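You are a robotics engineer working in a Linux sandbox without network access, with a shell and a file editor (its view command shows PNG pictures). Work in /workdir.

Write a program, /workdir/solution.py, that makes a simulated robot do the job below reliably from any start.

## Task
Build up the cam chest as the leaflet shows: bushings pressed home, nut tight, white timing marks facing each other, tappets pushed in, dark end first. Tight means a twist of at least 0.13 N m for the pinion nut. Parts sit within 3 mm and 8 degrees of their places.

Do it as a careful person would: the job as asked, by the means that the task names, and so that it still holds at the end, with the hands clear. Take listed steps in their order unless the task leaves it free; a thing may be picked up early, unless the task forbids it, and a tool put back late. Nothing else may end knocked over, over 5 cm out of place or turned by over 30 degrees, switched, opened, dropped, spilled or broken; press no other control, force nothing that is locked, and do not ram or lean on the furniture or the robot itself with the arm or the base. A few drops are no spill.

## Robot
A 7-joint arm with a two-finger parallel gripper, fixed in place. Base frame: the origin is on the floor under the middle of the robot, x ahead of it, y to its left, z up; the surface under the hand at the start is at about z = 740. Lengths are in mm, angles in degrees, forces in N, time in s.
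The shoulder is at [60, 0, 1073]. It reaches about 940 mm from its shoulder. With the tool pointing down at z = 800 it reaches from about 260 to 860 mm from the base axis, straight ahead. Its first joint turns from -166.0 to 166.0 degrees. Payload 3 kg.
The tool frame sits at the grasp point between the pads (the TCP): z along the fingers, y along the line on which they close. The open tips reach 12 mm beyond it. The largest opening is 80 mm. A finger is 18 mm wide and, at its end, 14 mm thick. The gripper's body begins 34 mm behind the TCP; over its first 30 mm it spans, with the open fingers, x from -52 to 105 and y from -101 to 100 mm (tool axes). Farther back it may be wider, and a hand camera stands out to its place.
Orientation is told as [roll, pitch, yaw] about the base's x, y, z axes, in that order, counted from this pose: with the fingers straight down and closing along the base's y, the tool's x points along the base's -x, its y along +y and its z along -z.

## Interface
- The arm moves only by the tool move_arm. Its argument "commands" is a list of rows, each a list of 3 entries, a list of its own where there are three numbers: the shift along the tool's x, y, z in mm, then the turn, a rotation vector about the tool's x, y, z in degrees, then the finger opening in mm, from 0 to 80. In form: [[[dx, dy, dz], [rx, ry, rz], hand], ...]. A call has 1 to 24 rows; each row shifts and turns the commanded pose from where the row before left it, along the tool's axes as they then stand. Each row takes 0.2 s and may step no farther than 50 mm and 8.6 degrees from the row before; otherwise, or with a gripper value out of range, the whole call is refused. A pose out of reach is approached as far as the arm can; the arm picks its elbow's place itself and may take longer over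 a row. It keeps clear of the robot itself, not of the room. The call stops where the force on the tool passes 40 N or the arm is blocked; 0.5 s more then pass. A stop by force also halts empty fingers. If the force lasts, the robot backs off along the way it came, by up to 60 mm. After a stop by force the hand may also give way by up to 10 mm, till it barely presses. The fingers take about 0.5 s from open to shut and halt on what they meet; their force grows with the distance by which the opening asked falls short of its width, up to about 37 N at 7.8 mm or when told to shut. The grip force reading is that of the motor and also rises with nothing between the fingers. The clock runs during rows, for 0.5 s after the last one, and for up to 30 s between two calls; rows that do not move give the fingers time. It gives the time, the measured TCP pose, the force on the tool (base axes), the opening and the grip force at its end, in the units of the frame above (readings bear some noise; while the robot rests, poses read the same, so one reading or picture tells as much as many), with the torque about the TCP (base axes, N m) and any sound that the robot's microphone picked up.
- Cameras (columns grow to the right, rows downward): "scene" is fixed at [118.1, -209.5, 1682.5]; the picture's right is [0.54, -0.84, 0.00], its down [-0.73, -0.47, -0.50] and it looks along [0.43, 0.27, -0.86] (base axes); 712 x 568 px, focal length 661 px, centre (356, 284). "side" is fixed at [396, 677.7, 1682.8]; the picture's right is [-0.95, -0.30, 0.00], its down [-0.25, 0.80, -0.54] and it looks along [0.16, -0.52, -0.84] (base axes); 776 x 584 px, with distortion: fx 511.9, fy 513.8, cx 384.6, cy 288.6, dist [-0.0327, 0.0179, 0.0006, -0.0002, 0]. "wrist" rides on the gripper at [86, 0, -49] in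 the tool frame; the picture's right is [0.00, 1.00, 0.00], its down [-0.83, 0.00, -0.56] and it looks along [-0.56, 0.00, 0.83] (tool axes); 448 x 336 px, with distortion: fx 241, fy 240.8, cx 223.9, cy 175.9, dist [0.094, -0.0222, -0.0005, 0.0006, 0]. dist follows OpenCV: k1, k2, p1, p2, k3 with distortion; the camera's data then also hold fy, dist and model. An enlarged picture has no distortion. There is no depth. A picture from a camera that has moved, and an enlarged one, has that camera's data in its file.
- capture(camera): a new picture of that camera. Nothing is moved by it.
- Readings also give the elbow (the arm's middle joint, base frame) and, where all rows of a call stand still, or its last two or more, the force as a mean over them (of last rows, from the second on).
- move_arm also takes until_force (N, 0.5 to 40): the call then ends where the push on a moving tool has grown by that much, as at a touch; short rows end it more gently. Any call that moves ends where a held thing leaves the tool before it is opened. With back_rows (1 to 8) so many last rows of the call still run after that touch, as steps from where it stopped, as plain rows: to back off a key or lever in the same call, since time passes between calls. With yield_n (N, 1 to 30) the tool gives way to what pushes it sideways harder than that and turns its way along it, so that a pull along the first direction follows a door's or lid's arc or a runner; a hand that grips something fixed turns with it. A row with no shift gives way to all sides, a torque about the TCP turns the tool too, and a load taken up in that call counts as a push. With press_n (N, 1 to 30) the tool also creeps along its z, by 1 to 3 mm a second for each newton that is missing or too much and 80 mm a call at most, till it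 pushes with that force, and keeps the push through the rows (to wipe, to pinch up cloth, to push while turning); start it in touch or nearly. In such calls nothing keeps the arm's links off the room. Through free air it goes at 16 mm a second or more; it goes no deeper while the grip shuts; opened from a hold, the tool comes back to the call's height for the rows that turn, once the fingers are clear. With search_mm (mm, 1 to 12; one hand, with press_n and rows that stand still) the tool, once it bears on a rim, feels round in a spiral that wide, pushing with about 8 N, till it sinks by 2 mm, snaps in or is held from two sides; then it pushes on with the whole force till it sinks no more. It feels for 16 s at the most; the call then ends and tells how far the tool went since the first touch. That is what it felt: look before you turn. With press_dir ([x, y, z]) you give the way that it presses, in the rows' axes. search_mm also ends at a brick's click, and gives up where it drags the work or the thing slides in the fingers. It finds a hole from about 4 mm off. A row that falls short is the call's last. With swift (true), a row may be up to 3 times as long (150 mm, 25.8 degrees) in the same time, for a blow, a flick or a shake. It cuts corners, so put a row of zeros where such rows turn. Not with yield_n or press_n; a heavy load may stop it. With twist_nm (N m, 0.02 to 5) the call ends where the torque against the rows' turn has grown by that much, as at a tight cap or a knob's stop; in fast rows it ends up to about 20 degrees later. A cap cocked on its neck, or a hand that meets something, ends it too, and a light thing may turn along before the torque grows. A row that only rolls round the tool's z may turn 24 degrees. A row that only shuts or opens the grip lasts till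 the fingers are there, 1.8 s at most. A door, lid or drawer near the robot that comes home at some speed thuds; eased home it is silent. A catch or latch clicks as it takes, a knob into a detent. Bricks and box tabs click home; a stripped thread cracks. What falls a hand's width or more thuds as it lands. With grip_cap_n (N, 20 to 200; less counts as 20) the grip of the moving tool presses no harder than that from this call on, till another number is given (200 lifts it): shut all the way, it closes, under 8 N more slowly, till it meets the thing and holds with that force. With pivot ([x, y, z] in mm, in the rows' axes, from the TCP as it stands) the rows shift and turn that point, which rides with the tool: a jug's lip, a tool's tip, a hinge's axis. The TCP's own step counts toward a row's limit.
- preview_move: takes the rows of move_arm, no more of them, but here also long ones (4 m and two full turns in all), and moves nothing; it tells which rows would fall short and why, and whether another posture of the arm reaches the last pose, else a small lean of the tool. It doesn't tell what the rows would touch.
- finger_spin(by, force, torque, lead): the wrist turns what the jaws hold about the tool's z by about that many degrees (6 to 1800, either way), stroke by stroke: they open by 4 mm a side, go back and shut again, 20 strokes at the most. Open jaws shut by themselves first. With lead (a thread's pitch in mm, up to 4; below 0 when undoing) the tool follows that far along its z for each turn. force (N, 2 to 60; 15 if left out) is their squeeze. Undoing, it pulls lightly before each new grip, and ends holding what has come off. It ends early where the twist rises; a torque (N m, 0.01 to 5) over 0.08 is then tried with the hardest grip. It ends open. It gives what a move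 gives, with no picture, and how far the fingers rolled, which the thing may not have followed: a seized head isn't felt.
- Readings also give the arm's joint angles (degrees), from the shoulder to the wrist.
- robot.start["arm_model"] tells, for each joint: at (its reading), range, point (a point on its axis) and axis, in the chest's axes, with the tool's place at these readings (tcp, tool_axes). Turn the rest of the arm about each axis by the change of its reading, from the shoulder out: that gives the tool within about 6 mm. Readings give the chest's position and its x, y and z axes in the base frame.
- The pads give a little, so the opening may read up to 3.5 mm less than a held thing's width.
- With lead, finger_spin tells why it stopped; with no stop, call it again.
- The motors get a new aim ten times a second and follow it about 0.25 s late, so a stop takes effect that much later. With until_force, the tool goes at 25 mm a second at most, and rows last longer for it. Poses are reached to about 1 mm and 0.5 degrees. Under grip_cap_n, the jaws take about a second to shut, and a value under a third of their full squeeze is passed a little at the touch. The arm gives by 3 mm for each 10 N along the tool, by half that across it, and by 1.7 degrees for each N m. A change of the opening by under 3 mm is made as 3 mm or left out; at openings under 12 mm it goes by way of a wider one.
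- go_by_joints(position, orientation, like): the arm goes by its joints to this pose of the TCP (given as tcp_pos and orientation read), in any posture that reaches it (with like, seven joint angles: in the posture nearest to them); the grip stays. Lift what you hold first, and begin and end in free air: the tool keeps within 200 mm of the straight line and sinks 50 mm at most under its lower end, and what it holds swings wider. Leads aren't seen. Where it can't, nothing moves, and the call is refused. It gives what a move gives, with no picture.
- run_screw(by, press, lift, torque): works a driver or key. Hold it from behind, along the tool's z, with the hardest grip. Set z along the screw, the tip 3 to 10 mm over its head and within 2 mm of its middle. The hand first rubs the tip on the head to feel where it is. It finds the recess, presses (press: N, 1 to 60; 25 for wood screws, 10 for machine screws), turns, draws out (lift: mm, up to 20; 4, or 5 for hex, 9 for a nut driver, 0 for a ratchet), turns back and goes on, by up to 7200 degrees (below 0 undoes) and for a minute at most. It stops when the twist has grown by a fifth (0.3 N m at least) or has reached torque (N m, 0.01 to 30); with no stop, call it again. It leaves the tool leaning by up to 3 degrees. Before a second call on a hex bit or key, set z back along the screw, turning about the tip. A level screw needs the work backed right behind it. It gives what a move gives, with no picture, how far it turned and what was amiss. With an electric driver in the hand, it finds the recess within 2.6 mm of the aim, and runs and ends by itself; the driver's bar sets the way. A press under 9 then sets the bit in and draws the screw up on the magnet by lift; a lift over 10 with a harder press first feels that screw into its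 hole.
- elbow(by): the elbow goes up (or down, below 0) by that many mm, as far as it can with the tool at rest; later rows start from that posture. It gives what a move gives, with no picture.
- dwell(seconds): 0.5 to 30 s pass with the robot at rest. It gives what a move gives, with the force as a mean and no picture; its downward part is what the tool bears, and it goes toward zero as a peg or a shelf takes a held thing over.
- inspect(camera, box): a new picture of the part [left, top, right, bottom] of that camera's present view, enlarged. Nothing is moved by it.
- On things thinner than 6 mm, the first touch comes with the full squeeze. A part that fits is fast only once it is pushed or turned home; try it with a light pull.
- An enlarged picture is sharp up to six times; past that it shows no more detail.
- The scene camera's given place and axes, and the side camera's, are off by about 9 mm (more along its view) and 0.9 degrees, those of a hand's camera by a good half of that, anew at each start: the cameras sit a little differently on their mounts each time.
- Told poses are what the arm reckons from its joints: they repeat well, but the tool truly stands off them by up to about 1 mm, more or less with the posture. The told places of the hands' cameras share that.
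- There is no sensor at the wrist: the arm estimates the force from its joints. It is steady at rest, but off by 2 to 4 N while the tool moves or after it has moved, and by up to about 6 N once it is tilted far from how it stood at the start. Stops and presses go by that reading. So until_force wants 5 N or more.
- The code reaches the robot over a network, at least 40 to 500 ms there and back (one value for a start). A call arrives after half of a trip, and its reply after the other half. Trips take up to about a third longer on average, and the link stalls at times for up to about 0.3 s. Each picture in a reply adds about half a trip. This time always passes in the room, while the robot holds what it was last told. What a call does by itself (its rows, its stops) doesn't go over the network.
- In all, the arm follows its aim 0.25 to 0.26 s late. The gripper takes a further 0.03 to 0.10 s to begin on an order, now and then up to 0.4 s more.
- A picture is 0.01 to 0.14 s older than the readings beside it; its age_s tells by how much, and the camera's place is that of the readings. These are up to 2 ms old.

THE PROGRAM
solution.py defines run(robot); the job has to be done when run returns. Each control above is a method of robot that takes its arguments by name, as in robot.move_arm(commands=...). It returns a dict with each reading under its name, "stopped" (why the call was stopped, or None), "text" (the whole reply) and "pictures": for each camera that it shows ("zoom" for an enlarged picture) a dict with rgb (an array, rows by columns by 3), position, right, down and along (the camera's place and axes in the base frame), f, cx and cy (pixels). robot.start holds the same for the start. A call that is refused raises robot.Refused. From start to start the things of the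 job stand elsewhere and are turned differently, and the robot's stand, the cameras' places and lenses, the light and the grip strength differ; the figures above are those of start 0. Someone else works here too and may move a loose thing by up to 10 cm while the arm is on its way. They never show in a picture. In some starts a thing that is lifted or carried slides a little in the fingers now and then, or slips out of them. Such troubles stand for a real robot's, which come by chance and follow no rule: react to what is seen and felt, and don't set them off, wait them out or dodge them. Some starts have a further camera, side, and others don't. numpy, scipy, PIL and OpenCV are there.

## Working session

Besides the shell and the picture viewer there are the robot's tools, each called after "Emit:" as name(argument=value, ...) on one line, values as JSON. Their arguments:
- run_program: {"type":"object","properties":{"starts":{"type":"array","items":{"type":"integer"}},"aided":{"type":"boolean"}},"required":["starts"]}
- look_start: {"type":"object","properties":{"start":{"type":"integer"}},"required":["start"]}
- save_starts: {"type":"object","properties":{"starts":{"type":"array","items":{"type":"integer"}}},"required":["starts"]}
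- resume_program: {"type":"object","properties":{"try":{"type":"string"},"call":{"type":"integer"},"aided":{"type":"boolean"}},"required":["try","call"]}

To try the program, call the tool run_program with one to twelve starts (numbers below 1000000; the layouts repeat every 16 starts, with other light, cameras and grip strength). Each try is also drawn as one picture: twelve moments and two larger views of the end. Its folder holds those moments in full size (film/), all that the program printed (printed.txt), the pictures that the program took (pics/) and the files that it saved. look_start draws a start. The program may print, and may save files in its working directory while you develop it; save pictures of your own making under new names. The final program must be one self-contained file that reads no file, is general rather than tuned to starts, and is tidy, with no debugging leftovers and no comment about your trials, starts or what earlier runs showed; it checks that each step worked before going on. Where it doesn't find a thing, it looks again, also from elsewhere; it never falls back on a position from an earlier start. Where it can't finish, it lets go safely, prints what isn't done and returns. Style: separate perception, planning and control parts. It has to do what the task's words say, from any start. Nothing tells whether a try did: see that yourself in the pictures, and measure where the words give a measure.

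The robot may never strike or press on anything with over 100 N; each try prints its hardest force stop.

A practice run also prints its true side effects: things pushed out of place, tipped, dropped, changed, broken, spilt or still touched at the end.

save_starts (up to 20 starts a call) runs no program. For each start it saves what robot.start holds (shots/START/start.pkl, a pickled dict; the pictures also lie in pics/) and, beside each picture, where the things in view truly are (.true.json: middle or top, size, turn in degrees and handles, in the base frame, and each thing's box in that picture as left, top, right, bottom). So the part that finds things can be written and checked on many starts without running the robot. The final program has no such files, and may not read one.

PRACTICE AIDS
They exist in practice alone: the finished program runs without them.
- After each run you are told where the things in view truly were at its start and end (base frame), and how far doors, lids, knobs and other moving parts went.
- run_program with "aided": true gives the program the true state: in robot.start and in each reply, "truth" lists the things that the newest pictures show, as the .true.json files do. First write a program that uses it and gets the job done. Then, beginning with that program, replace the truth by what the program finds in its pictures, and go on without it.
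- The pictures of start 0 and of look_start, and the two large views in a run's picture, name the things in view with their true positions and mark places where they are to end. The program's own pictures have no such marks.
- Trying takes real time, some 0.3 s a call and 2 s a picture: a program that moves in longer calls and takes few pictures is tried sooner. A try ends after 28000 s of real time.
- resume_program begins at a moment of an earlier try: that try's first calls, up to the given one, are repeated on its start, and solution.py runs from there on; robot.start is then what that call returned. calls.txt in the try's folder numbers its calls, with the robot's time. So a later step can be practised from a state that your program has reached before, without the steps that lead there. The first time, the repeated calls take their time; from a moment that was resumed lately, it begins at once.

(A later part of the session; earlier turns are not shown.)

```bash
cd /workdir; sed -n 1,360p src/c_perception.py
```

```text
# ======================================================================================
# Perception
# ======================================================================================

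class Rig:
    """What is peculiar to this robot: what its joints' readings are off by, where in the tool's frame the hand camera
    is told to be, how it truly sits on that place, and how it renders grey."""

    def __init__(self, kinematics):
        self.kinematics, self.offsets, self.mount = kinematics, np.zeros(7), Pose()
        self.told_camera, self.tellings = USUAL_CAMERA, 0
        self.white = np.float32([1, 0.85, 0.71])

    def note_camera(self, told):
        """Takes one more telling of the camera's pose in the tool's frame into the mean."""
        self.tellings += 1
        self.told_camera = self.told_camera.towards(told, 1 / self.tellings)

    def correction(self, joints):
        """What takes a told pose of the hand to the true one in that posture."""
        return self.kinematics.forward(joints + self.offsets)[0] @ self.kinematics.forward(joints)[0].inverse()


def grain_of(image, strictness=1.0):
    """Each pixel's edge as a complex number: twice the direction across it, and a length from 0 (none) to 1."""
    across, down = (cv2.Sobel(image, cv2.CV_32F, *order, scale=1 / 8) for order in ((1, 0), (0, 1)))

    def total(product):
        return cv2.transform(product, np.ones((1, 3), np.float32))

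    xx, yy, xy = total(across * across), total(down * down), total(across * down)
    faint = strictness * (1.5 + 0.02 * np.sqrt(total(image * image)))
    grain = (xx - yy + 2j * xy) / (xx + yy + faint ** 2 + 0.3 * cv2.blur(xx + yy, (5, 5)))
    grain[[0, -1]] = grain[:, [0, -1]] = 0
    return grain.astype(np.complex64)


class View:
    """One undistorted picture of the hand camera."""

    def __init__(self, picture, rig, joints, opening):
        self.rgb = np.asarray(picture["rgb"], np.uint8)
        axes = np.array([picture["right"], picture["down"], picture["along"]], float).T
        self.told = Pose(picture["position"], Rotation.from_matrix(axes).as_matrix())
        self.rig, self.joints, self.opening = rig, joints, opening
        self.f = float(picture["f"])
        self.centre = vec(picture["cx"], picture["cy"]) - 0.5
        self.size = vec(self.rgb.shape[1], self.rgb.shape[0])
        self.locate()

    def locate(self):
        """Works out where the hand and the camera truly were, from what is now known of the rig."""
        corrected = self.rig.correction(self.joints) @ self.told
        self.tool, self.camera = corrected @ self.rig.told_camera.inverse(), corrected @ self.rig.mount
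        self.fingers = [box.moved(self.tool) for box in finger_boxes(self.opening)]

    @property
    @lru_cache(16)
    def smooth(self):
        return cv2.GaussianBlur(self.rgb.astype(np.float32), (0, 0), 0.8)

    @cached_property
    def grain(self):
        return grain_of(self.smooth) * self.clear_of(self.fingers)

    def clear_of(self, solids):
        """A mask of the pixels that show none of these solids."""
        coarse = np.stack(np.meshgrid(*(np.arange(1.5, n, 4) for n in self.size)), -1)
        points = (self.camera.p + 1000 * self.rays(coarse)).reshape(-1, 3)
        hidden = np.any([solid.hides(points, self.camera.p, 1) for solid in solids], 0).reshape(coarse.shape[:2])
        return cv2.resize(hidden.astype(np.float32), self.rgb.shape[1::-1]) == 0

    def project(self, points):
        local = self.camera.local(points)
        return self.centre + self.f * local[..., :2] / np.maximum(local[..., 2:], 1.0)

    def shows(self, pixels, border=3):
        return ((pixels >= border) & (pixels <= self.size - 1 - border)).all(-1)

    def scale(self, point):
        """Pixels per mm at that point."""
        return self.f / max(self.camera.local(point)[2], 1.0)

    def rays(self, pixels):
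        flat = (np.asarray(pixels, float) - self.centre) / self.f
        return np.concatenate([flat, np.ones_like(flat[..., :1])], -1) @ self.camera.R.T

    def onto_level(self, pixels, height):
        eye, rays = self.camera.p, self.rays(pixels)
        return eye + rays * (height - eye[2]) / np.minimum(rays[..., 2:], -1e-3)

    def sees(self, point, border=3, screens=()):
        return bool(self.shows(self.project(point), border)
                    and not any(solid.hides(point[None], self.camera.p)[0] for solid in [*self.fingers, *screens]))

    def agreement(self, pixels, normals, shifts):
        """How well the picture's grain follows these edges, for each shift of them: about 0 by chance, 1 at best."""
        stride = vec(1, self.size[0])
        places = (np.rint(pixels) @ stride).astype(int) + (np.rint(shifts) @ stride).astype(int)[:, None]
        grain = self.grain.take(places, mode="clip")
        wanted = (normals[:, 0] - 1j * normals[:, 1]) ** 2
        wanted -= wanted.sum() / max(len(wanted), 1)
        return (grain @ wanted.astype(np.complex64)).real / max(np.abs(wanted).sum(), 30)

    def sample(self, pixels):
        """The colours at an array (rows, columns, 2) of pixels."""
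        pixels = pixels.astype(np.float32)
        return cv2.remap(self.smooth, pixels, None, cv2.INTER_LINEAR, borderMode=cv2.BORDER_REPLICATE)

    def trace(self, shape, pose, screens=()):
        """The shape's visible edges: their points, their pixels and their normals in the picture."""
        eye = self.camera.p
        edges = unhidden(placed(shape.edges(pose.local(eye)), pose), eye, [*self.fingers, *screens], 0.7)
        pixels = self.project(edges[:, 0])
        along = unit(self.project(edges[:, 0] + 0.05 * edges[:, 1]) - pixels)
        keep = self.shows(pixels)
        return edges[keep, 0], pixels[keep], along[keep, ::-1] * (-1, 1)

    def nearest_edges(self, pixels, normals, reach):
        """Along each normal, the offset of the likeliest edge within about `reach` pixels, and a weight for it."""
        step = 0.5 if reach < 3 else 1.0
        offsets = np.arange(-np.ceil(2.5 * reach + 2), np.ceil(2.5 * reach + 2) + 0.1, step)
        line = pixels[:, None] + offsets[:, None] * normals[:, None]
        aside = 1.5 * normals[:, None, ::-1] * (-1, 1)
        left, middle, right = self.sample(line - aside), self.sample(line), self.sample(line + aside)
        profile = (left + middle + right) / 3
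        across = norm(profile[:, 2:] - profile[:, :-2]) / (2 * step)
        along = norm(right - left)[:, 1:-1] / 3
        faint = 2.0 + 0.025 * norm(profile[:, 1:-1])
        strength = across ** 2 / (across ** 2 + 3 * along ** 2 + faint ** 2)
        peak = (across[:, 1:-1] >= across[:, :-2]) & (across[:, 1:-1] > across[:, 2:])
        weights = peak * strength[:, 1:-1] * np.exp(-0.5 * (offsets[2:-2] / reach) ** 2)
        rows, best = np.arange(len(pixels)), weights.argmax(1)
        a, b, c = (across[rows, best + k] for k in range(3))
        between_samples = np.clip((a - c) / np.minimum(a - 2 * b + c, -1e-6), -1, 1)
        return offsets[best + 2] + 0.5 * step * between_samples, weights[rows, best]

    def misfit(self, shape, pose, reach, screens=()):
        """Edge points, the directions in which the picture would shift them, by how many mm, and weights."""
        points, pixels, normals = self.trace(shape, pose, screens)
        if len(points) == 0:
            return np.zeros((0, 3)), np.zeros((0, 3)), np.zeros(0), np.zeros(0)
        camera = self.camera
        scales = self.f / camera.local(points)[:, 2]
        offsets, weights = self.nearest_edges(pixels, normals, max(0.9, reach * scales.mean()))
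        depthward = -((pixels - self.centre) * normals).sum(1) / self.f
        return points, np.c_[normals, depthward] @ camera.R.T, offsets / scales, weights


def motion_rows(points, directions, about):
    """How far a shift (mm) and a turn (degrees) about a point carry each point along its direction."""
    return np.c_[directions, np.radians(np.cross(points - about, directions))]


def fit_pose(shape, pose, views, reaches, freedom, screens=(), about=None):
    """Moves a shape onto the edges in the views. Freedom: how far it may shift and turn in the axes of `about`.

    Gives the pose and its support: the share of the edges that the pictures bear out, in the weakest direction.
    """
    middle, size = pose @ shape.middle, norm(shape.lines[:, 0] - shape.middle).max()
    about = about or Pose(middle)
    before = [[solid for solid in screens if solid.hides(middle[None], view.camera.p, size)[0]] for view in views]
    stiffness = np.diag(1 / np.maximum(np.array(freedom, float), 1e-4) ** 2)
    moved = np.zeros(6)
    for reach in reaches:
        misfits = [view.misfit(shape, pose, reach, solids) for view, solids in zip(views, before)]
        if sum(len(misfit[0]) for misfit in misfits) < 10:
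            return pose, 0.0
        points, directions, gaps, weights = map(np.concatenate, zip(*misfits))
        rows = motion_rows(about.local(points), directions @ about.R, moved[:3])
        weighted = rows.T * weights / (3 * reach) ** 2
        step = np.linalg.solve(weighted @ rows + stiffness, weighted @ gaps - stiffness @ moved)
        pose = pose.turned(turn(about.R @ step[3:]), about @ moved[:3]).shifted(about.R @ step[:3])
        moved += step
    shares = np.linalg.solve(directions.T @ directions + np.eye(3),
                             directions.T * weights @ directions + weights.mean() * np.eye(3))
    return pose, float(np.linalg.eigvals(shares).real.min()) * min(1, len(points) / 40)


def calibrate_roughly(chest, pose, sightings, rig):
    """Makes the chest's poses as spotted in single views agree, by moving the camera's mount."""
    marks = np.array([*chest.patches.values(), *(vec(x, y, chest.WALL_TOP) for x, y in chest.BOSSES)])
    seen = [(view, view.project(spotted @ marks)) for view, spotted in sightings]

    def unpack(x):
        rig.mount = Pose(x[4:7], turn(x[7:]))
        for view, _ in seen:
            view.locate()
        return Pose(pose.p + x[:3], yawed(x[3]) @ pose.R)

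    def misses(x):
        points = unpack(x) @ marks
        return np.concatenate([(view.project(points) - pixels).ravel() for view, pixels in seen]
                              + [x / vec(20, 20, 10, 5, 8, 8, 8, 0.7, 0.7, 0.7)])

    return unpack(least_squares(misses, np.zeros(10), loss="soft_l1").x)


def calibrate(chest, pose, views, rig):
    """Fits the chest's pose, the camera's mount and the joints' offsets together to views from several sides."""
    def equations(view, reach):
        points, directions, gaps, weights = view.misfit(chest, pose, reach)
        _, pivots, axes = rig.kinematics.forward(view.joints)
        by_joints = [motion_rows(points, directions, pivot)[:, 3:] @ axis for pivot, axis in zip(pivots, axes)]
        by_mount = motion_rows(view.camera.local(points), directions @ view.camera.R, 0)
        return np.c_[motion_rows(points, directions, pose.p), -by_mount, -np.transpose(by_joints)], gaps, weights

    stiffness = np.diag(1 / vec(20, 20, 5, 1e-3, 1e-3, 5, 8, 8, 8, 1, 1, 1, *[0.1] * 7) ** 2)
    for reach in (6, 6, 5, 5, 4, 4, 3, 3, 2, 2, 1.5, 1, 1, 0.7, 0.5, 0.4, 0.4):
        rows, gaps, weights = map(np.concatenate, zip(*(equations(view, reach) for view in views)))
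        weighted = rows.T * weights / (3 * reach) ** 2
        pull = stiffness @ np.r_[np.zeros(12), rig.offsets]
        step = np.linalg.solve(weighted @ rows + stiffness, weighted @ gaps - pull)
        pose = pose.turned(turn(step[3:6]), pose.p).shifted(step[:3])
        rig.mount, rig.offsets = rig.mount @ Pose(step[6:9], turn(step[9:12])), rig.offsets + step[12:]
        for view in views:
            view.locate()
    return pose, float(weights.mean())


PAINTS = ("red", "yellow", "green", "blue")
COLOURS = {
    "red": ((-16, 16), (0.4, 1)), "yellow": ((38, 64), (0.45, 1)),
    "green": ((80, 165), (0.22, 1)), "blue": ((195, 255), (0.3, 1)),
    "bronze": ((15, 41), (0.42, 1)), "brass": ((39, 70), (0.3, 1)), "steel": ((0, 360), (0, 0.42)),
}


def colour_mask(rgb, name):
    """Where an image has that colour's range of hue and saturation."""
    hue, saturation, value = cv2.split(cv2.cvtColor(np.asarray(rgb, np.float32) / 255, cv2.COLOR_RGB2HSV))
    (low, high), (palest, deepest) = COLOURS[name]
    return ((hue - low) % 360 <= high - low) & (saturation >= palest) & (saturation <= deepest) & (value > 0.06)


def colour_spots(view, name, height, smallest, largest):
    """Where spots of that colour and area (in square mm) would lie at that height."""
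    mask = colour_mask(view.smooth / view.rig.white, name)
    _, _, stats, middles = cv2.connectedComponentsWithStats(mask.astype(np.uint8))
    spots = view.onto_level(middles[1:], height)
    return [spot for spot, area in zip(spots, stats[1:, cv2.CC_STAT_AREA])
            if smallest < area / view.scale(spot) ** 2 < largest]


def spot_chest(chest, view, bench):
    """The chest's rough pose from the pattern of its four coloured patches, or None."""
    spots = {name: colour_spots(view, name, bench + chest.BLOCK_TOP, 40, 450) for name in PAINTS}
    eye, best, best_count = view.camera.p, None, 2.2
    for one, other in itertools.combinations(PAINTS, 2):
        span = chest.patches[other] - chest.patches[one]
        for a, b in itertools.product(spots[one], spots[other]):
            scale = norm(b - a) / norm(span)
            if abs(scale - 1) < 0.2:
                R = yawed(heading(b - a) - heading(span))
                pose = Pose(eye + (a - eye) / scale - R @ chest.patches[one], R)
                misses = [norm(eye + (spots[name] - eye) / scale - pose @ patch).min()
                          for name, patch in chest.patches.items() if spots[name]]
                if (count := np.exp(-np.square(misses) / 100).sum()) > best_count:
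                    best, best_count = pose, count
    if best is None:
        return None
    pose, support = fit_pose(chest, best, [view], (5, 4, 3, 2, 1.5, 1, 1), (20, 20, 20, 0, 0, 5))
    return pose if support > 0.28 else None


def guess_chest(overview, bench):
    """A first guess at the chest: on the bench where the fixed camera looks."""
    eye, gaze = np.array(overview["position"]), np.array(overview["along"])
    place = eye + gaze * (bench - eye[2]) / gaze[2]
    return Thing(Chest(), Pose(place, yawed(heading(place))))


def grain_map(views, frame, low, high, height, cell):
    """The views' mean grain on a level plane: columns run along the frame's x, rows along its y."""
    size = tuple(np.ceil((np.array(high) - low) / cell).astype(int).tolist())
    total, count = np.zeros(size[::-1], np.complex64), np.full(size[::-1], 0.5, np.float32)
    for view in views:
        camera = view.camera
        plane = np.c_[cell * camera.R.T @ frame.R[:, :2], camera.local(frame @ vec(*low, height))]
        to_picture = np.r_[view.f * plane[:2] + np.outer(view.centre, plane[2]), plane[2:]]
        flags = cv2.INTER_LINEAR | cv2.WARP_INVERSE_MAP
        clear = view.clear_of(view.fingers).astype(np.uint8)
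        seen = cv2.erode(cv2.warpPerspective(clear, to_picture, size, flags=flags), None)
        left, top, width, depth = cv2.boundingRect(seen)
        if min(width, depth) > 5:
            part = np.s_[top:top + depth, left:left + width]
            total[part] += seen[part] * grain_of(cv2.warpPerspective(view.smooth, to_picture, size, flags=flags)[part])
            count += seen
    return total / count


def find_fixture(fixture, views, frame, low, high, yaws, taken=()):
    """A fixture where it is likeliest between two corners of a frame on the bench, away from those taken."""
    cell, reach = 2.0, int(norm(fixture.outlines[0][:, 0, :2]).max() / 2) + 2
    grains = [grain_map(views, frame, low, high, outline[0, 0, 2], cell) for outline in fixture.outlines]
    grain = cv2.copyMakeBorder(np.dstack(grains).view(np.float32), *[reach] * 4, cv2.BORDER_CONSTANT)
    best = best_yaw = 0
    for yaw in yaws:
        stencil = np.zeros((2 * reach + 1, 2 * reach + 1, len(grains)), np.complex64)
        for layer, outline in enumerate(fixture.outlines):
            points, tangents = placed(outline, Pose(R=yawed(yaw))).transpose(1, 2, 0)
            columns, rows = np.rint(points[:2] / cell).astype(int) + reach
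            np.add.at(stencil, (rows, columns, layer), (tangents[1] - 1j * tangents[0]) ** 2 / len(outline))
        score = cv2.matchTemplate(grain, stencil.view(np.float32), cv2.TM_CCORR)
        best, best_yaw = np.maximum(score, best), np.where(score > best, yaw, best_yaw)
    poses = [frame @ Pose((*(low + cell * pixel), 0), yawed(best_yaw[pixel[1], pixel[0]] + flip))
             for pixel in peaks(best, 12, 0.05) for flip in (0, 180)]
    poses = [pose for pose in poses if all(other.solids[0].distance(pose.p) > 15 for other in taken)]

    def best_fit(starts):
        fits = []
        for pose in starts:
            near = [view for view in views if view.shows(view.project(pose @ fixture.lines[::10, 0])).mean() > 0.2]
            fits.append(Thing(fixture, *fit_pose(fixture, pose, near, (3, 2, 1, 1), (8, 8, 0, 0, 0, 3))))
        return max(fits, key=lambda fit: fit.support)

    rough = best_fit([pose @ Pose(y * EY) for pose in poses[:6] or [frame] for y in (0, -9, 9, -18, 18)]).pose
    count = int(fixture.solids[0].half[1] / 8)
    rough = best_fit([rough @ Pose(8 * i * EY) for i in range(-count, count + 1)]).pose
    return best_fit([rough @ Pose((x, y, 0)) for x, y in itertools.product((0, -8, 8), repeat=2)])


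def follow_tray(tray, views, screens):
    """A tray where the views show its plate, if that plainly isn't where it was."""
    plate = Fixture(tray.kind.name, [], tray.kind.outlines[:1])
    shown = {view: points for view in views if len(points := view.trace(plate, tray.pose, screens)[0]) > 25}

    def fit(start):
        return fit_pose(plate, start, list(shown), (2, 1.5, 1, 0.6), (4, 4, 0, 0, 0, 3), screens)

    if len(shown) < 2 or (staying := fit(tray.pose)[1]) > Finder.PRESENT:
        return tray
    pivot, shifts = np.vstack(list(shown.values())).mean(0), range(-36, 37, 6)
    fits = [fit(tray.pose.turned(yawed(yaw), pivot) @ Pose((x, y, 0)))
            for x, y, yaw in itertools.product(shifts, shifts, range(-14, 15, 7))]
    pose, support = max(fits, key=lambda found: found[1] - 0.002 * norm(found[0].p - tray.pose.p))
    return replace(tray, pose=pose) if support > max(Finder.SURE, 2 * staying + 0.15) else tray


def peaks(score, spacing, least):
    """The pixels with the highest scores, best first, no two nearer than the spacing."""
    score, found = score.astype(np.float32), []
    while (best := cv2.minMaxLoc(score))[1] > least:
        found.append(best[3])
        cv2.circle(score, best[3], int(spacing), least - 1, -1)
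    return np.array(found, int).reshape(-1, 2)


def busy_spots(view, height, known):
    """Pixels round which edges of all directions gather, as at a small part, away from the known solids."""
    scale = view.scale(view.onto_level(view.size / 2, height))
    clear = view.clear_of([*known, *view.fingers])
    grain = grain_of(view.smooth, 2.0)
    grain *= np.abs(grain) * clear
    layers = np.dstack([grain.real, grain.imag, np.abs(grain)])
    real, imaginary, size = cv2.split(cv2.GaussianBlur(layers, (0, 0), 7 * scale))
    busy = size - np.hypot(real, imaginary)
    return peaks(busy * (busy > 0.85 * ndimage.maximum_filter(busy, int(9 * scale))), 16 * scale, 0.045)
```

```bash
cd /workdir; sed -n 360,711p src/c_perception.py
```

```text
    return peaks(busy * (busy > 0.85 * ndimage.maximum_filter(busy, int(9 * scale))), 16 * scale, 0.045)


def spots_round(view, place, radius):
    """Evenly spread pixels within about that many mm of a place."""
    steps = np.arange(-radius, radius + 1, 20)
    pixels = view.project(place) + view.scale(place) * np.array(list(itertools.product(steps, steps)))
    return pixels[view.shows(pixels)]


def whiteness(kind, pose, views, screens):
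    """For each degree round a gear's face: how much whiter it is than to either side, and how many views show it."""
    face = (kind.face[1] + 0.3) * EZ
    spots = pose @ (np.array(kind.mark_radii)[:, None, None] * level(DEGREES) + face).reshape(-1, 3)
    total, count = np.zeros(360), np.zeros(360)
    for view in views:
        eye, pixels = view.camera.p, view.project(spots).reshape(-1, 360, 2)
        hidden = np.any([solid.hides(spots, eye) for solid in [*Thing(kind, pose).solids, *view.fingers, *screens]], 0)
        seen = (view.shows(pixels) & ~hidden.reshape(-1, 360)).all(0) & (unit(eye - pose @ face) @ pose.axis > 0.2)
        pale = np.log((view.sample(pixels) / view.rig.white).min(-1) + 8)
        contrast = pale - np.maximum(np.roll(pale, 14, 1), np.roll(pale, -14, 1))
        total += seen * np.sort(contrast, 0)[:3].mean(0).clip(0)
        count += seen
    return ndimage.gaussian_filter1d(total / (count + 0.5), 3, mode="wrap"), count


def marks_seen(kind, pose, views, screens):
    """For each mark whose place is in plain sight, whether it is seen there."""
    white, count = whiteness(kind, pose, views, screens)
    places = (np.abs(wrap(DEGREES - mark)) < 10 for mark in kind.marks)
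    return [white[place].max() > 0.12 for place in places if count[place].all()]


def spin_by_marks(kind, pose, views, screens=()):
    """Turns a gear about its axis till its white marks lie where the views show them. Also gives how plain they are."""
    white, count = whiteness(kind, pose, views, screens)
    evidence = white - 0.25 * max(white.max(), 0.3) * count / (count + 0.5)
    score = sum(np.interp(DEGREES + mark, DEGREES, evidence, period=360) for mark in kind.marks)
    spin = DEGREES[score.argmax()]
    return pose @ Pose(R=yawed(spin)), score.max() - score[np.abs(wrap(DEGREES - spin)) > 20].max()


def marked_side(kind, pose, views, screens):
    """A gear whose two sides differ only by a mark, turned over if the side that should bear it is seen bare."""
    def evidence(way):
        facing = np.mean([np.clip(2 * unit(view.camera.p - way.p) @ way.axis, 0, 1) for view in views] or 0)
        return spin_by_marks(kind, way, views, screens)[1] - 0.15 * facing

    return max(pose, pose @ Pose(kind.length * EZ, turn(180 * level(kind.marks[0]))), key=evidence)


def placed_along(kind, pose, views):
    """A part that is easily misplaced along its axis or end for end, where the views agree best with it."""
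    options = []
    for way in (pose, pose @ Pose(kind.length * EZ, turn(180 * EX))):
        traces = [(view, *view.trace(kind, way)) for view in views]
        for shift in np.outer(0.7 * np.arange(-kind.length, kind.length), way.axis):
            score = sum(view.agreement(view.project(points + shift), normals, np.zeros((1, 2)))[0]
                        for view, points, _, normals in traces)
            options.append((score, way.shifted(shift)))
    return max(options, key=lambda option: option[0])[1]


def fit_part(kind, pose, views, screens=(), freedom=(4, 4, 4, 15, 15, 15), about=None, spin_known=False):
    """A part at its exact pose, from a rough one. A known spin counts unless a mark is seen to be missing."""
    pose, _ = fit_pose(kind, pose, views, (2.5, 2, 1.5, 1.5, 1, 1), freedom, screens, about)
    starts = [pose]
    if kind.marks and pose.axis[2] > -0.1:
        starts = [pose] * (spin_known and all(marks_seen(kind, pose, views, screens)))
        starts.append(spin_by_marks(kind, pose, views, screens)[0])
    fits = [fit_pose(kind, start, views, (1.5, 1, 0.7, 0.5, 0.4, 0.4), freedom, screens, about) for start in starts]
    return Thing(kind, *max(fits, key=lambda fit: fit[1]))


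def sight_in_hand(kind, hold, contact, view, screens):
    """A held part's pose in the tool's frame, as a view shows it. It may have slid or turned between the pads.

    One view tells little of distances along its line of sight, so any but an upright slide counts only if it is plain.
    """
    held = view.tool @ hold
    pads = Pose(held @ contact, view.tool.R @ turn(heading(view.tool.R[2, ::-2]) * EY))
    if len(view.trace(kind, held, screens)[0]) < 40:
        return hold

    def best_fit(starts, slide):
        starts = [held.turned(turn(pitch * pads.R[:, 1]), pads.p).shifted(pads.R @ (aside, 0, up))
                  for aside, up, pitch in starts]
        freedom = (slide, 0.15, 3, 0.5, 6, 2)
        fits = [fit_pose(kind, start, [view], (2.5, 2, 1.5, 1, 1, 0.7, 0.5, 0.4), freedom, screens, pads)
                for start in starts]
        return max(((support - 0.004 * norm(pose.p - held.p) - 0.003 * angle_between(pose.axis, held.axis), pose)
                    for pose, support in fits), key=lambda found: found[0])

    merit, pose = best_fit(itertools.product([0], (0, 3, -3, -6, -9), [0]), 0.3)
    freer = best_fit(itertools.product([0], (0, -4, 4), (0, -10, 10)), 4)
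    if max(merit, freer[0]) < Finder.SURE:
        freer = best_fit(itertools.product((-7, 0, 7), (-9, -3, 3, 9), range(-45, 46, 15)), 4)
    if freer[0] > merit + 0.07:
        merit, pose = freer
    return view.tool.inverse() @ pose if merit > Finder.PRESENT else hold


def rest_axes(kind, tilt):
    """The ways that a part may be turned when it rests with this tilt."""
    if tilt % 180 == 0:
        return [turn(tilt * EY) @ yawed(spin) for spin in kind.spins]
    yaws = range(0, 180 if kind.reversible and tilt == 90 else 360, 12 if 30 < tilt < 150 else 24)
    return [yawed(yaw) @ turn(tilt * EY) @ yawed(30) for yaw in yaws]


def hunch_at(kind, tilt, view, pixel, ground, reach=12):
    """The resting pose near that pixel that agrees best with one view, and its score."""
    axes, anchor = rest_axes(kind, tilt), kind.face[1] * EZ if kind.colour in PAINTS else kind.middle
    rise = ((axes[0] @ anchor)[2] - kind.lowest(axes[0])) * EZ
    spot = ground.hit(view.camera.p - rise, view.rays(pixel)) + rise
    scale = view.scale(spot)
    steps = np.arange(-int(reach * scale), int(reach * scale) + 1, 2 if scale * kind.radius > 22 else 1)
    shifts = np.stack(np.meshgrid(steps, steps), -1).reshape(-1, 2)
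    best = (-1.0, None)
    for R in axes:
        _, pixels, normals = view.trace(kind, Pose(spot - R @ anchor, R))
        every = 1 + len(pixels) // 90
        scores = view.agreement(pixels[::every], normals[::every], shifts)
        if scores.max() > best[0]:
            best = (scores.max(), Pose(view.onto_level(pixel + shifts[scores.argmax()], spot[2]) - R @ anchor, R))
    return best


def sweep(kind, pose, view, views, screens, bench):
    """Slides a pose found in one view along its line of sight till the other views agree best with it."""
    middle = pose @ kind.middle
    sight = view.camera.p - middle
    lifts = np.arange(max(-24, round(bench - pose.p[2] - kind.lowest(pose.R)) - 6), 46)[:, None] * sight / sight[2]
    scores, count = np.zeros(len(lifts)), 0.5
    for other in views:
        if norm(other.told.p - view.told.p) > 20 and other.sees(middle, 8, screens):
            _, pixels, normals = other.trace(kind, pose)
            scores += other.agreement(pixels, normals, other.project(middle + lifts) - other.project(middle))
            count += 1
    best = (scores - 0.002 * np.abs(lifts[:, 2])).argmax()
    return scores[best] / count, pose.shifted(lifts[best])


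def has_its_colour(kind, pose, views):
    """Whether the part's face has its colour in half of the views. Tipped metal mirrors the bench, so it passes."""
    if kind.colour not in PAINTS and pose.axis[2] < 0.7:
        return True
    votes = []
    for view in views:
        spots = unhidden(ring((kind.face[1] + 0.1) * EZ, kind.face[0]), pose.local(view.camera.p), kind.solids)
        pixels = view.project(unhidden(placed(spots, pose), view.camera.p, view.fingers)[:, 0])
        if view.shows(pixels).sum() > 5:
            colour = np.median(view.sample(pixels[view.shows(pixels)][None]), 1, keepdims=True)
            votes += [colour_mask(colour / view.rig.white, kind.colour).item()] * bool(colour.max() < 250)
    return 2 * sum(votes) >= len(votes)


def credit(kind, pose, views, screens):
    """How far a fit's support can be trusted: fully only if several views show much of the part, in its colour."""
    shares = [len(view.trace(kind, pose, screens)[0]) / len(kind.edges(pose.local(view.camera.p))) for view in views]
    return min(1.0, np.minimum(shares, 0.55).sum() / 0.8) * (1.0 if has_its_colour(kind, pose, views) else 0.5)


def make_out(kind, pose, views, screens):
    """A part that is thought to be at about that pose, with as much support as can be trusted."""
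    part = fit_part(kind, pose, views, screens)
    if kind is PINION:
        part = fit_part(kind, marked_side(kind, part.pose, views, screens), views, screens)
    elif kind in (BUSHING, TAPPET):
        rival = fit_part(kind, placed_along(kind, part.pose, views), views, screens)
        part = max(part, rival, key=lambda fit: fit.support)
    return replace(part, support=part.support * credit(kind, part.pose, views, screens))


def balance_white(chest, pose, views, rig):
    """Takes the bare metal between the chest's coloured patches as grey."""
    spots = pose @ np.array([seat @ vec(-48.3, y, chest.BLOCK_TOP) for seat in chest.SEATS.values() for y in (-14, 14)])
    colours = np.vstack([view.sample(view.project(spots)[None])[0][[view.sees(spot) for spot in spots]]
                         for view in views])
    rig.white = np.median(colours / colours.max(1, keepdims=True).clip(1), 0)


class Ground:
    """What a lost part may have come down on: the bench, the chest and the parts that are in it."""

    def __init__(self, scene):
        self.levels = scene.bench + np.arange(104, -1, -2)
        self.obstacles = Obstacles([solid for thing in (scene.chest, *scene.fitted) for solid in thing.solids])

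    def hit(self, start, way=-EZ):
        points = start + np.outer((self.levels - start[2]) / min(way[2], -1e-3), way)
        return points[np.r_[(self.obstacles.distances(points[:-1]) == 0).any(0), True].argmax()]


class Scene:
    """What is known to be on the bench."""

    LOW, HIGH = (-280, -520), (330, 530)

    def __init__(self, chest):
        self.chest, self.fixtures, self.loose, self.fitted = chest, [], [], []

    @property
    def bench(self):
        return self.chest.pose.p[2]

    def missing(self, kind):
        return NEEDED[kind] - sum(part.kind is kind for part in self.loose + self.fitted)

    def loose_ones(self, kind):
        return [part for part in self.loose if part.kind is kind]

    def is_in_chest(self, part):
        return self.chest.kind.SPACE.distance(self.chest.pose.local(part.middle)) < 0

    def forget(self, part):
        self.loose.remove(min(self.loose, key=lambda known: norm(known.middle - part.middle)))

    def parts_solids(self, but=()):
        return [solid for part in self.loose + self.fitted if part not in but for solid in part.solids]

    def solids(self, but=()):
        return [solid for thing in (self.chest, *self.fixtures) for solid in thing.solids] + self.parts_solids(but)

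    def at_rest(self, part):
        """A fitted pose made square to the bench if it nearly is, and kept out of it."""
        pose, tilt = part.pose, angle_between(part.pose.axis, EZ)
        if abs(wrap(tilt, 90)) < 5:
            square = yawed(heading(pose.axis)) @ turn((tilt - wrap(tilt, 90)) * EY) @ EZ
            pose = pose.turned(swing(pose.axis, square), pose @ (part.kind.face[1] * EZ))
        return Thing(part.kind, pose.raised(max(0, self.bench - pose.p[2] - part.kind.lowest(pose.R))), part.support)

    def screens(self):
        """The large solids that may hide a part."""
        return [solid.moved(self.chest.pose) for solid in self.chest.kind.screens] + self.cards()

    def cards(self):
        return [thing.solids[0] for thing in self.fixtures if thing.kind is LEAFLET]

    def refit(self, part, views):
        """A part at the pose that fresh views give it."""
        screens = self.screens() + self.parts_solids(but=[part])
        return self.at_rest(fit_part(part.kind, part.pose, views, screens, (3, 3, 0.5, 2, 2, 6), spin_known=True))

    def showing(self, part, views):
        """The views that have a part's place in plain sight."""
        screens = self.screens() + self.parts_solids(but=[part])
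        return [view for view in views if view.sees(part.middle, 30, screens)]

    def still_there(self, part, views):
        seen = self.refit(part, views)
        return seen.support > Finder.PRESENT and norm(seen.middle - part.middle) < 4

    def recount(self, views):
        """Follows the trays that have been nudged, and forgets the parts whose places are seen empty."""
        self.fixtures = [follow_tray(thing, views, self.screens()) if thing.kind in TRAYS else thing
                         for thing in self.fixtures]
        self.loose = [part for part in self.loose
                      if len(near := self.showing(part, views)) < 2 or self.still_there(part, near)]

    def lined_up(self, part, way, views):
        """A part as the views show it in that place or up to some way out of it, or None."""
        kind, home, screens = part.kind, part.pose, self.screens() + self.parts_solids()
        freedom = (0.2, 0.2, 3, 0.5, 0.5, 6)
        seen = max((fit_part(kind, home @ Pose(out * EZ, yawed(spin)), views, screens, freedom, home, spin_known=True)
                    for out in np.arange(0, way, 4) for spin in kind.spins), key=lambda fit: fit.support)
        return seen if seen.support > Finder.PRESENT else None

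    def shows_timing(self, part, views):
        """Whether the views show a part's white marks, if it has any, where its pose has them."""
        if not part.kind.marks:
            return True
        seen = marks_seen(part.kind, part.pose, views, self.screens() + self.parts_solids())
        return any(seen) and all(seen)

    def find_fixtures(self, views):
        """Finds the leaflet and the trays, and the parts that lie in the trays' slots."""
        frame = self.chest.pose
        self.fixtures = [find_fixture(LEAFLET, views, frame, (120, -350), (350, 350), np.arange(-30, 30, 0.7))]
        for fixture in TRAYS:
            found = find_fixture(fixture, views, frame, self.LOW, self.HIGH, range(0, 180, 3), self.fixtures)
            self.fixtures.append(found)
            for pose in [found.pose @ slot for slot in fixture.slots]:
                near = [view for view in views if view.sees(pose.p)]
                part = fit_part(fixture.load, pose, near, freedom=(3, 3, 2, 3, 3, 3))
                if part.support > Finder.PRESENT:
                    self.loose.append(self.at_rest(part))


class Finder:
    """Looks in a set of views for the parts that a scene is missing: at the busy spots, and all round a place."""

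    SURE, PRESENT, DOUBTFUL = 0.41, 0.33, 0.2

    def __init__(self, scene, views, place=None, radius=0):
        self.scene, self.views, self.screens, self.ground = scene, views, scene.screens(), Ground(scene)
        self.hints = [(view, pixel) for view in views if place is not None
                      for pixel in spots_round(view, place, radius)]
        self.spots = {view: busy_spots(view, scene.bench + 10, self.screens) for view in views}
        self.pass_over(scene.parts_solids())

    def pass_over(self, solids):
        """Drops the busy spots that these solids account for."""
        for view, solid in itertools.product(self.views, solids):
            pixels = self.spots[view]
            self.spots[view] = pixels[~solid.hides(view.onto_level(pixels, self.scene.bench), view.camera.p, 7)]

    def leads(self, kind, tilt):
        if kind.colour in PAINTS and tilt < 80:
            return [(view, view.project(spot)) for view in self.views
                    for spot in colour_spots(view, kind.colour, self.scene.bench + 45, 150, 3500)
                    if view.sees(spot, 0, self.scene.cards())]
        return [(view, pixel) for view, pixels in self.spots.items() for pixel in pixels] + self.hints

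    def candidates(self, kind, tilt):
        """Parts of that kind that seem to rest with about that tilt, best supported first."""
        hunches = [(*hunch_at(kind, tilt, view, pixel, self.ground), view) for view, pixel in self.leads(kind, tilt)]
        swept = [(score, *sweep(kind, pose, view, self.views, self.screens, self.scene.bench))
                 for score, pose, view in sorted(hunches, key=lambda hunch: -hunch[0])[:60]]
        parts, screens = [], self.screens + self.scene.parts_solids()
        for _, _, pose in sorted(swept, key=lambda hunch: -hunch[0] - 1.5 * hunch[1]):
            middle = pose @ kind.middle
            earlier = [part.support for part in parts if norm(part.middle - middle) < 10]
            is_open = len(earlier) < 3 and max(earlier, default=0) < 0.48
            if len(parts) < 12 and is_open and not self.is_known(Thing(kind, pose)):
                near = [view for view in self.views if view.sees(middle, 5, self.screens)]
                parts.append(make_out(kind, pose, near, screens))
        return sorted(parts, key=lambda part: -part.support)

    def is_known(self, part):
        return any(known.kind is part.kind and norm(known.middle - part.middle) < 6
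                   for known in self.scene.loose + self.scene.fitted)

    def is_new(self, part):
        """Whether a part takes up room that nothing else does."""
        scene = self.scene
        solids = [*scene.chest.solids, *scene.parts_solids(), *(fixture.solids[0] for fixture in scene.fixtures)]
        room = min(2, part.kind.length - 4)
        return not self.is_known(part) and all(solid.distance(part.middle) > room for solid in solids)

    def take_stock(self):
        """Adds the missing parts that the views show beyond doubt to the scene, and gives the doubtful ones."""
        doubtful = []
        for rank, kind in itertools.product(range(5), NEEDED):
            if rank < len(kind.tilts) and self.scene.missing(kind):
                for part in self.candidates(kind, kind.tilts[rank]):
                    if part.support > self.SURE and self.scene.missing(kind) and self.is_new(part):
                        self.scene.loose.append(self.scene.at_rest(part))
                        self.pass_over(part.solids)
                    elif part.support > self.DOUBTFUL:
                        doubtful.append(part)
        return sorted(filter(self.is_new, doubtful), key=lambda part: -part.support)
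```

```bash
cd /workdir; cat dev/dbg.py; ls runs | wc -l; ls runs | awk -F_ '{print $1}' | uniq -c | tr '\n' ' '; du -sh runs; df -h /workdir | tail -1
```

```text
# ---- dev wrapper ----
import sys, pickle, time, traceback, os
np.set_printoptions(suppress=True, precision=2, linewidth=170)
_LOG=[]; _N=[0,0]; _S={}
def _wrap(cls,name,fn):
    old=getattr(cls,name); setattr(cls,name,lambda *a,**k: fn(old,*a,**k))
def _call(old,s,control,aim=None,**k):
    if time.time()-_S.setdefault('t0',time.time())>_S.get('cap',5400): raise RuntimeError('dev time cap')
    try: ok=old(s,control,aim,**k)
    except Refusal as e: print('REFUSED',e,s.joints.round(),np.round(k.get('like',0))); raise
    r=s.reading; _N[0]+=1
    extra={a:b for a,b in k.items() if a not in('commands','position','orientation','like')}
    who='/'.join(f.name for f in traceback.extract_stack()[-9:-2] if f.name not in('<lambda>','<genexpr>','follow','line','run','do_step','carry_out','manages','finish','see_home','<listcomp>','jump','swing_to','ever_wider','reaches') and not f.name.startswith('_'))
    more=[f'{a}={b}'[:(45 if 'as much as was' in str(b) else 400)] for a,b in r.items() if a not in _S['keys'] and not a.startswith(('joints allow','mean force'))]
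    print('    #%d %.0fs'%(_N[0],r['clock']),who,list(extra.values()) or '',s.pose.p,'e',aim and (s.pose.p-aim.p).round(1),'F',r['contact_force'],'op',r['opening'],r['finger_force'],*more,r['text'].replace('\n','; ') if control=='finger_spin' else '', r['stopped'] if r['stopped'] and not more else '')
    return ok
_wrap(Arm,'call',_call)
def _zoom(old,s,*a):
    v=old(s,*a); _N[0]+=1; v.n=len(_LOG)
    _LOG.append(dict(jpg=cv2.imencode('.png',v.rgb)[1],told=(v.told.p,v.told.R),f=v.f,centre=v.centre,p=s.pose.p,R=s.pose.R,opening=s.opening,q=s.joints,call=_N[0])); return v
_wrap(Arm,'zoom',_zoom)
def _ov(tag,v,things):
    im=cv2.resize(v.rgb,None,fx=1.5,fy=1.5,interpolation=cv2.INTER_CUBIC)
    for t,col in zip(things,((0,255,255),(255,0,255))):
        for u,w in ((v.trace(t.kind,t.pose)[1]+.5)*1.5-.5).round().astype(int): im[w:w+2,u:u+2]=col
    cv2.putText(im,'%d %s %.2f'%(v.n,tag,things[0].support),(5,22),0,.7,(255,255,255),2); os.makedirs('ov',exist_ok=True); cv2.imwrite('ov/%03d_%s.jpg'%(v.n,tag),im[...,::-1])
_EV=[]
def _th(t): return (t.kind.name,t.pose.p,t.pose.R,t.support)
def _sc(s): return dict(chest=(s.chest.pose.p,s.chest.pose.R),fix=[_th(t) for t in s.fixtures],loose=[_th(t) for t in s.loose],fitted=[_th(t) for t in s.fitted])
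def _refit(old,s,part,views):
    r=old(s,part,views); print('  refit',part.kind.name,[v.n for v in views],'d',r.middle-part.middle,turn_of(r.pose.R@part.pose.R.T).round(1),'sup %.2f'%r.support); _ov('refit',views[-1],[r])
    _EV.append(dict(ev='refit',views=[v.n for v in views],part=_th(part),scene=_sc(s))); return r
_wrap(Scene,'refit',_refit)
_FITS=[]
_fp=fit_pose
def fit_pose(*a,**k):
    r=_fp(*a,**k); _FITS.append(r); del _FITS[:-200]; return r
_PARTS=[]
_fpa=fit_part
def fit_part(*a,**k):
    r=_fpa(*a,**k); _PARTS.append(r); del _PARTS[:-200]; return r
_sih=sight_in_hand
def sight_in_hand(kind,hold,c,view,screens):
    _FITS.clear(); r=_sih(kind,hold,c,view,screens); T=view.tool.inverse(); _FITS.extend([(view.tool@hold,-1)]*6*(not _FITS)); b=max(_FITS[5:],key=lambda f:f[1])
    d=lambda h:'%s %s'%((h@c-hold@c).round(1),turn_of(h.R@hold.R.T).round(1))
    print('  inhand',kind.name,view.n,'at',(r@c).round(1),'d',d(r),'sup %.2f'%max(f[1] for f in _FITS[:5]),'| free',d(T@b[0]),'%.2f'%b[1],len(_FITS)); _ov('hand',view,[Thing(kind,view.tool@r,b[1])])
    _EV.append(dict(ev='hand',views=[view.n],part=_th(Thing(kind,hold)),contact=c,scene=_sc(_S['scene']))); return r
def _home(old,s,part,way,views):
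    _PARTS.clear(); r=old(s,part,way,views); b=max(_PARTS,key=lambda f:f.support); b=(b.pose,b.support)
    print('  HOME',bool(Step('',part.kind,part.pose,0).is_home(r)),part.kind.name,[v.n for v in views],part.pose.local(b[0].p),turn_of(part.pose.R.T@b[0].R).round(1),'%.2f'%b[1])
    if views: _ov('home',views[-1],[Thing(part.kind,*b)])
    _EV.append(dict(ev='home',views=[v.n for v in views],part=_th(part),scene=_sc(s))); return r
_wrap(Scene,'lined_up',_home)
def _finit(old,s,scene,views,place=None,radius=0): old(s,scene,views,place,radius); s.args=(place,radius)
_wrap(Finder,'__init__',_finit)
def _d(sc,p): return '%s(%d,%d,%d t%d %.2f)'%(p.kind.name[:4],*sc.chest.pose.local(p.middle),angle_between(p.pose.axis,EZ),p.support)
def _stock(old,s):
    _EV.append(dict(ev='stock',args=s.args,views=[v.n for v in s.views],scene=_sc(s.scene)))
    n=len(s.scene.loose); t=time.process_time(); r=old(s); print('  stock',[v.n for v in s.views][:1],len(s.views),'r%d'%s.args[1],'%.0fs'%(time.process_time()-t),*[_d(s.scene,p) for p in s.scene.loose[n:]],'| doubt',*[_d(s.scene,p) for p in r if s.scene.missing(p.kind)][:4]); return r
_wrap(Finder,'take_stock',_stock)
def _plan(old,s,step):
    _EV.append(dict(ev='plan',call=_N[0],scene=_sc(s.scene))); t=time.process_time(); m=old(s,step); _S['scene']=s.scene
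    print('  plan',m and _d(s.scene,m.part),'%.0fs'%(time.process_time()-t),'lee%d'%s.leeway,('DRAG',int(angle_between(m.tool.axis,-EZ)),(m.way[-1]@s.scene.chest.pose.R).round()) if isinstance(m,Drag) else m and (m.part.kind.name,'picktilt %d'%angle_between((m.part.pose@m.hold.inverse()).axis,-EZ),'lean %d'%round(heading(m.hold.axis[[2,0]]*(-1,1))),'bite %.1f'%(12-(m.hold@m.grip.point)[2])+' END'*m.grip.endwise+(' h%d skew%d as%d'%(m.grip.height,m.grip.skew,m.grip.aside))*(m.grip is not GRIPS[m.part.kind][0]),'final' if m.final else ('stage',s.scene.chest.pose.local(m.target.p).round(),m.tilt))); return m
_wrap(Planner,'plan',_plan)
_cal=calibrate
def calibrate(c,p,v,rig):
    p,s=_cal(c,p,v,rig); print('  cal',p.p,'yaw %.2f sup %.2f'%(p.yaw,s),rig.mount.p,turn_of(rig.mount.R),rig.offsets); return p,s
_do=do_step
def do_step(step,*a):
    print('STEP',step.name,'cpu %.0f'%time.process_time()); return _do(step,*a)
def _init(old,s,*a): old(s,*a); _S['arm']=s
_wrap(Arm,'__init__',_init)
_run=run
def run(robot):
    real=sys.stdout; sys.stdout=open('out.txt','w',buffering=1); _S['keys']=set(robot.start)|{'truth'}; t=time.time()
    try: _run(robot); print('FINISHED')
    except Exception: traceback.print_exc(file=sys.stdout)
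    a=_S['arm']; print('real %.0f cpu %.0f clock %.0f'%(time.time()-t,time.process_time(),a.reading['clock']))
    pickle.dump(dict(log=_LOG,ev=_EV,mount=(a.rig.mount.p,a.rig.mount.R),white=a.rig.white,offsets=a.rig.offsets,told=(a.rig.told_camera.p,a.rig.told_camera.R)),open('log.pkl','wb')); sys.stdout=real
171
      1 002       1 004       1 005       1 006       8 007       7 008       1 009       1 010       4 011       1 012       6 013       6 014       8 015      10 016      12 017       1 018       1 019      12 020      10 021       1 023      12 024      12 025      12 026      12 027       1 028      12 029       1 030       1 031       3 032      12 033 6.0G	runs
/dev/vda        252G  7.6G   74G  10% /
```

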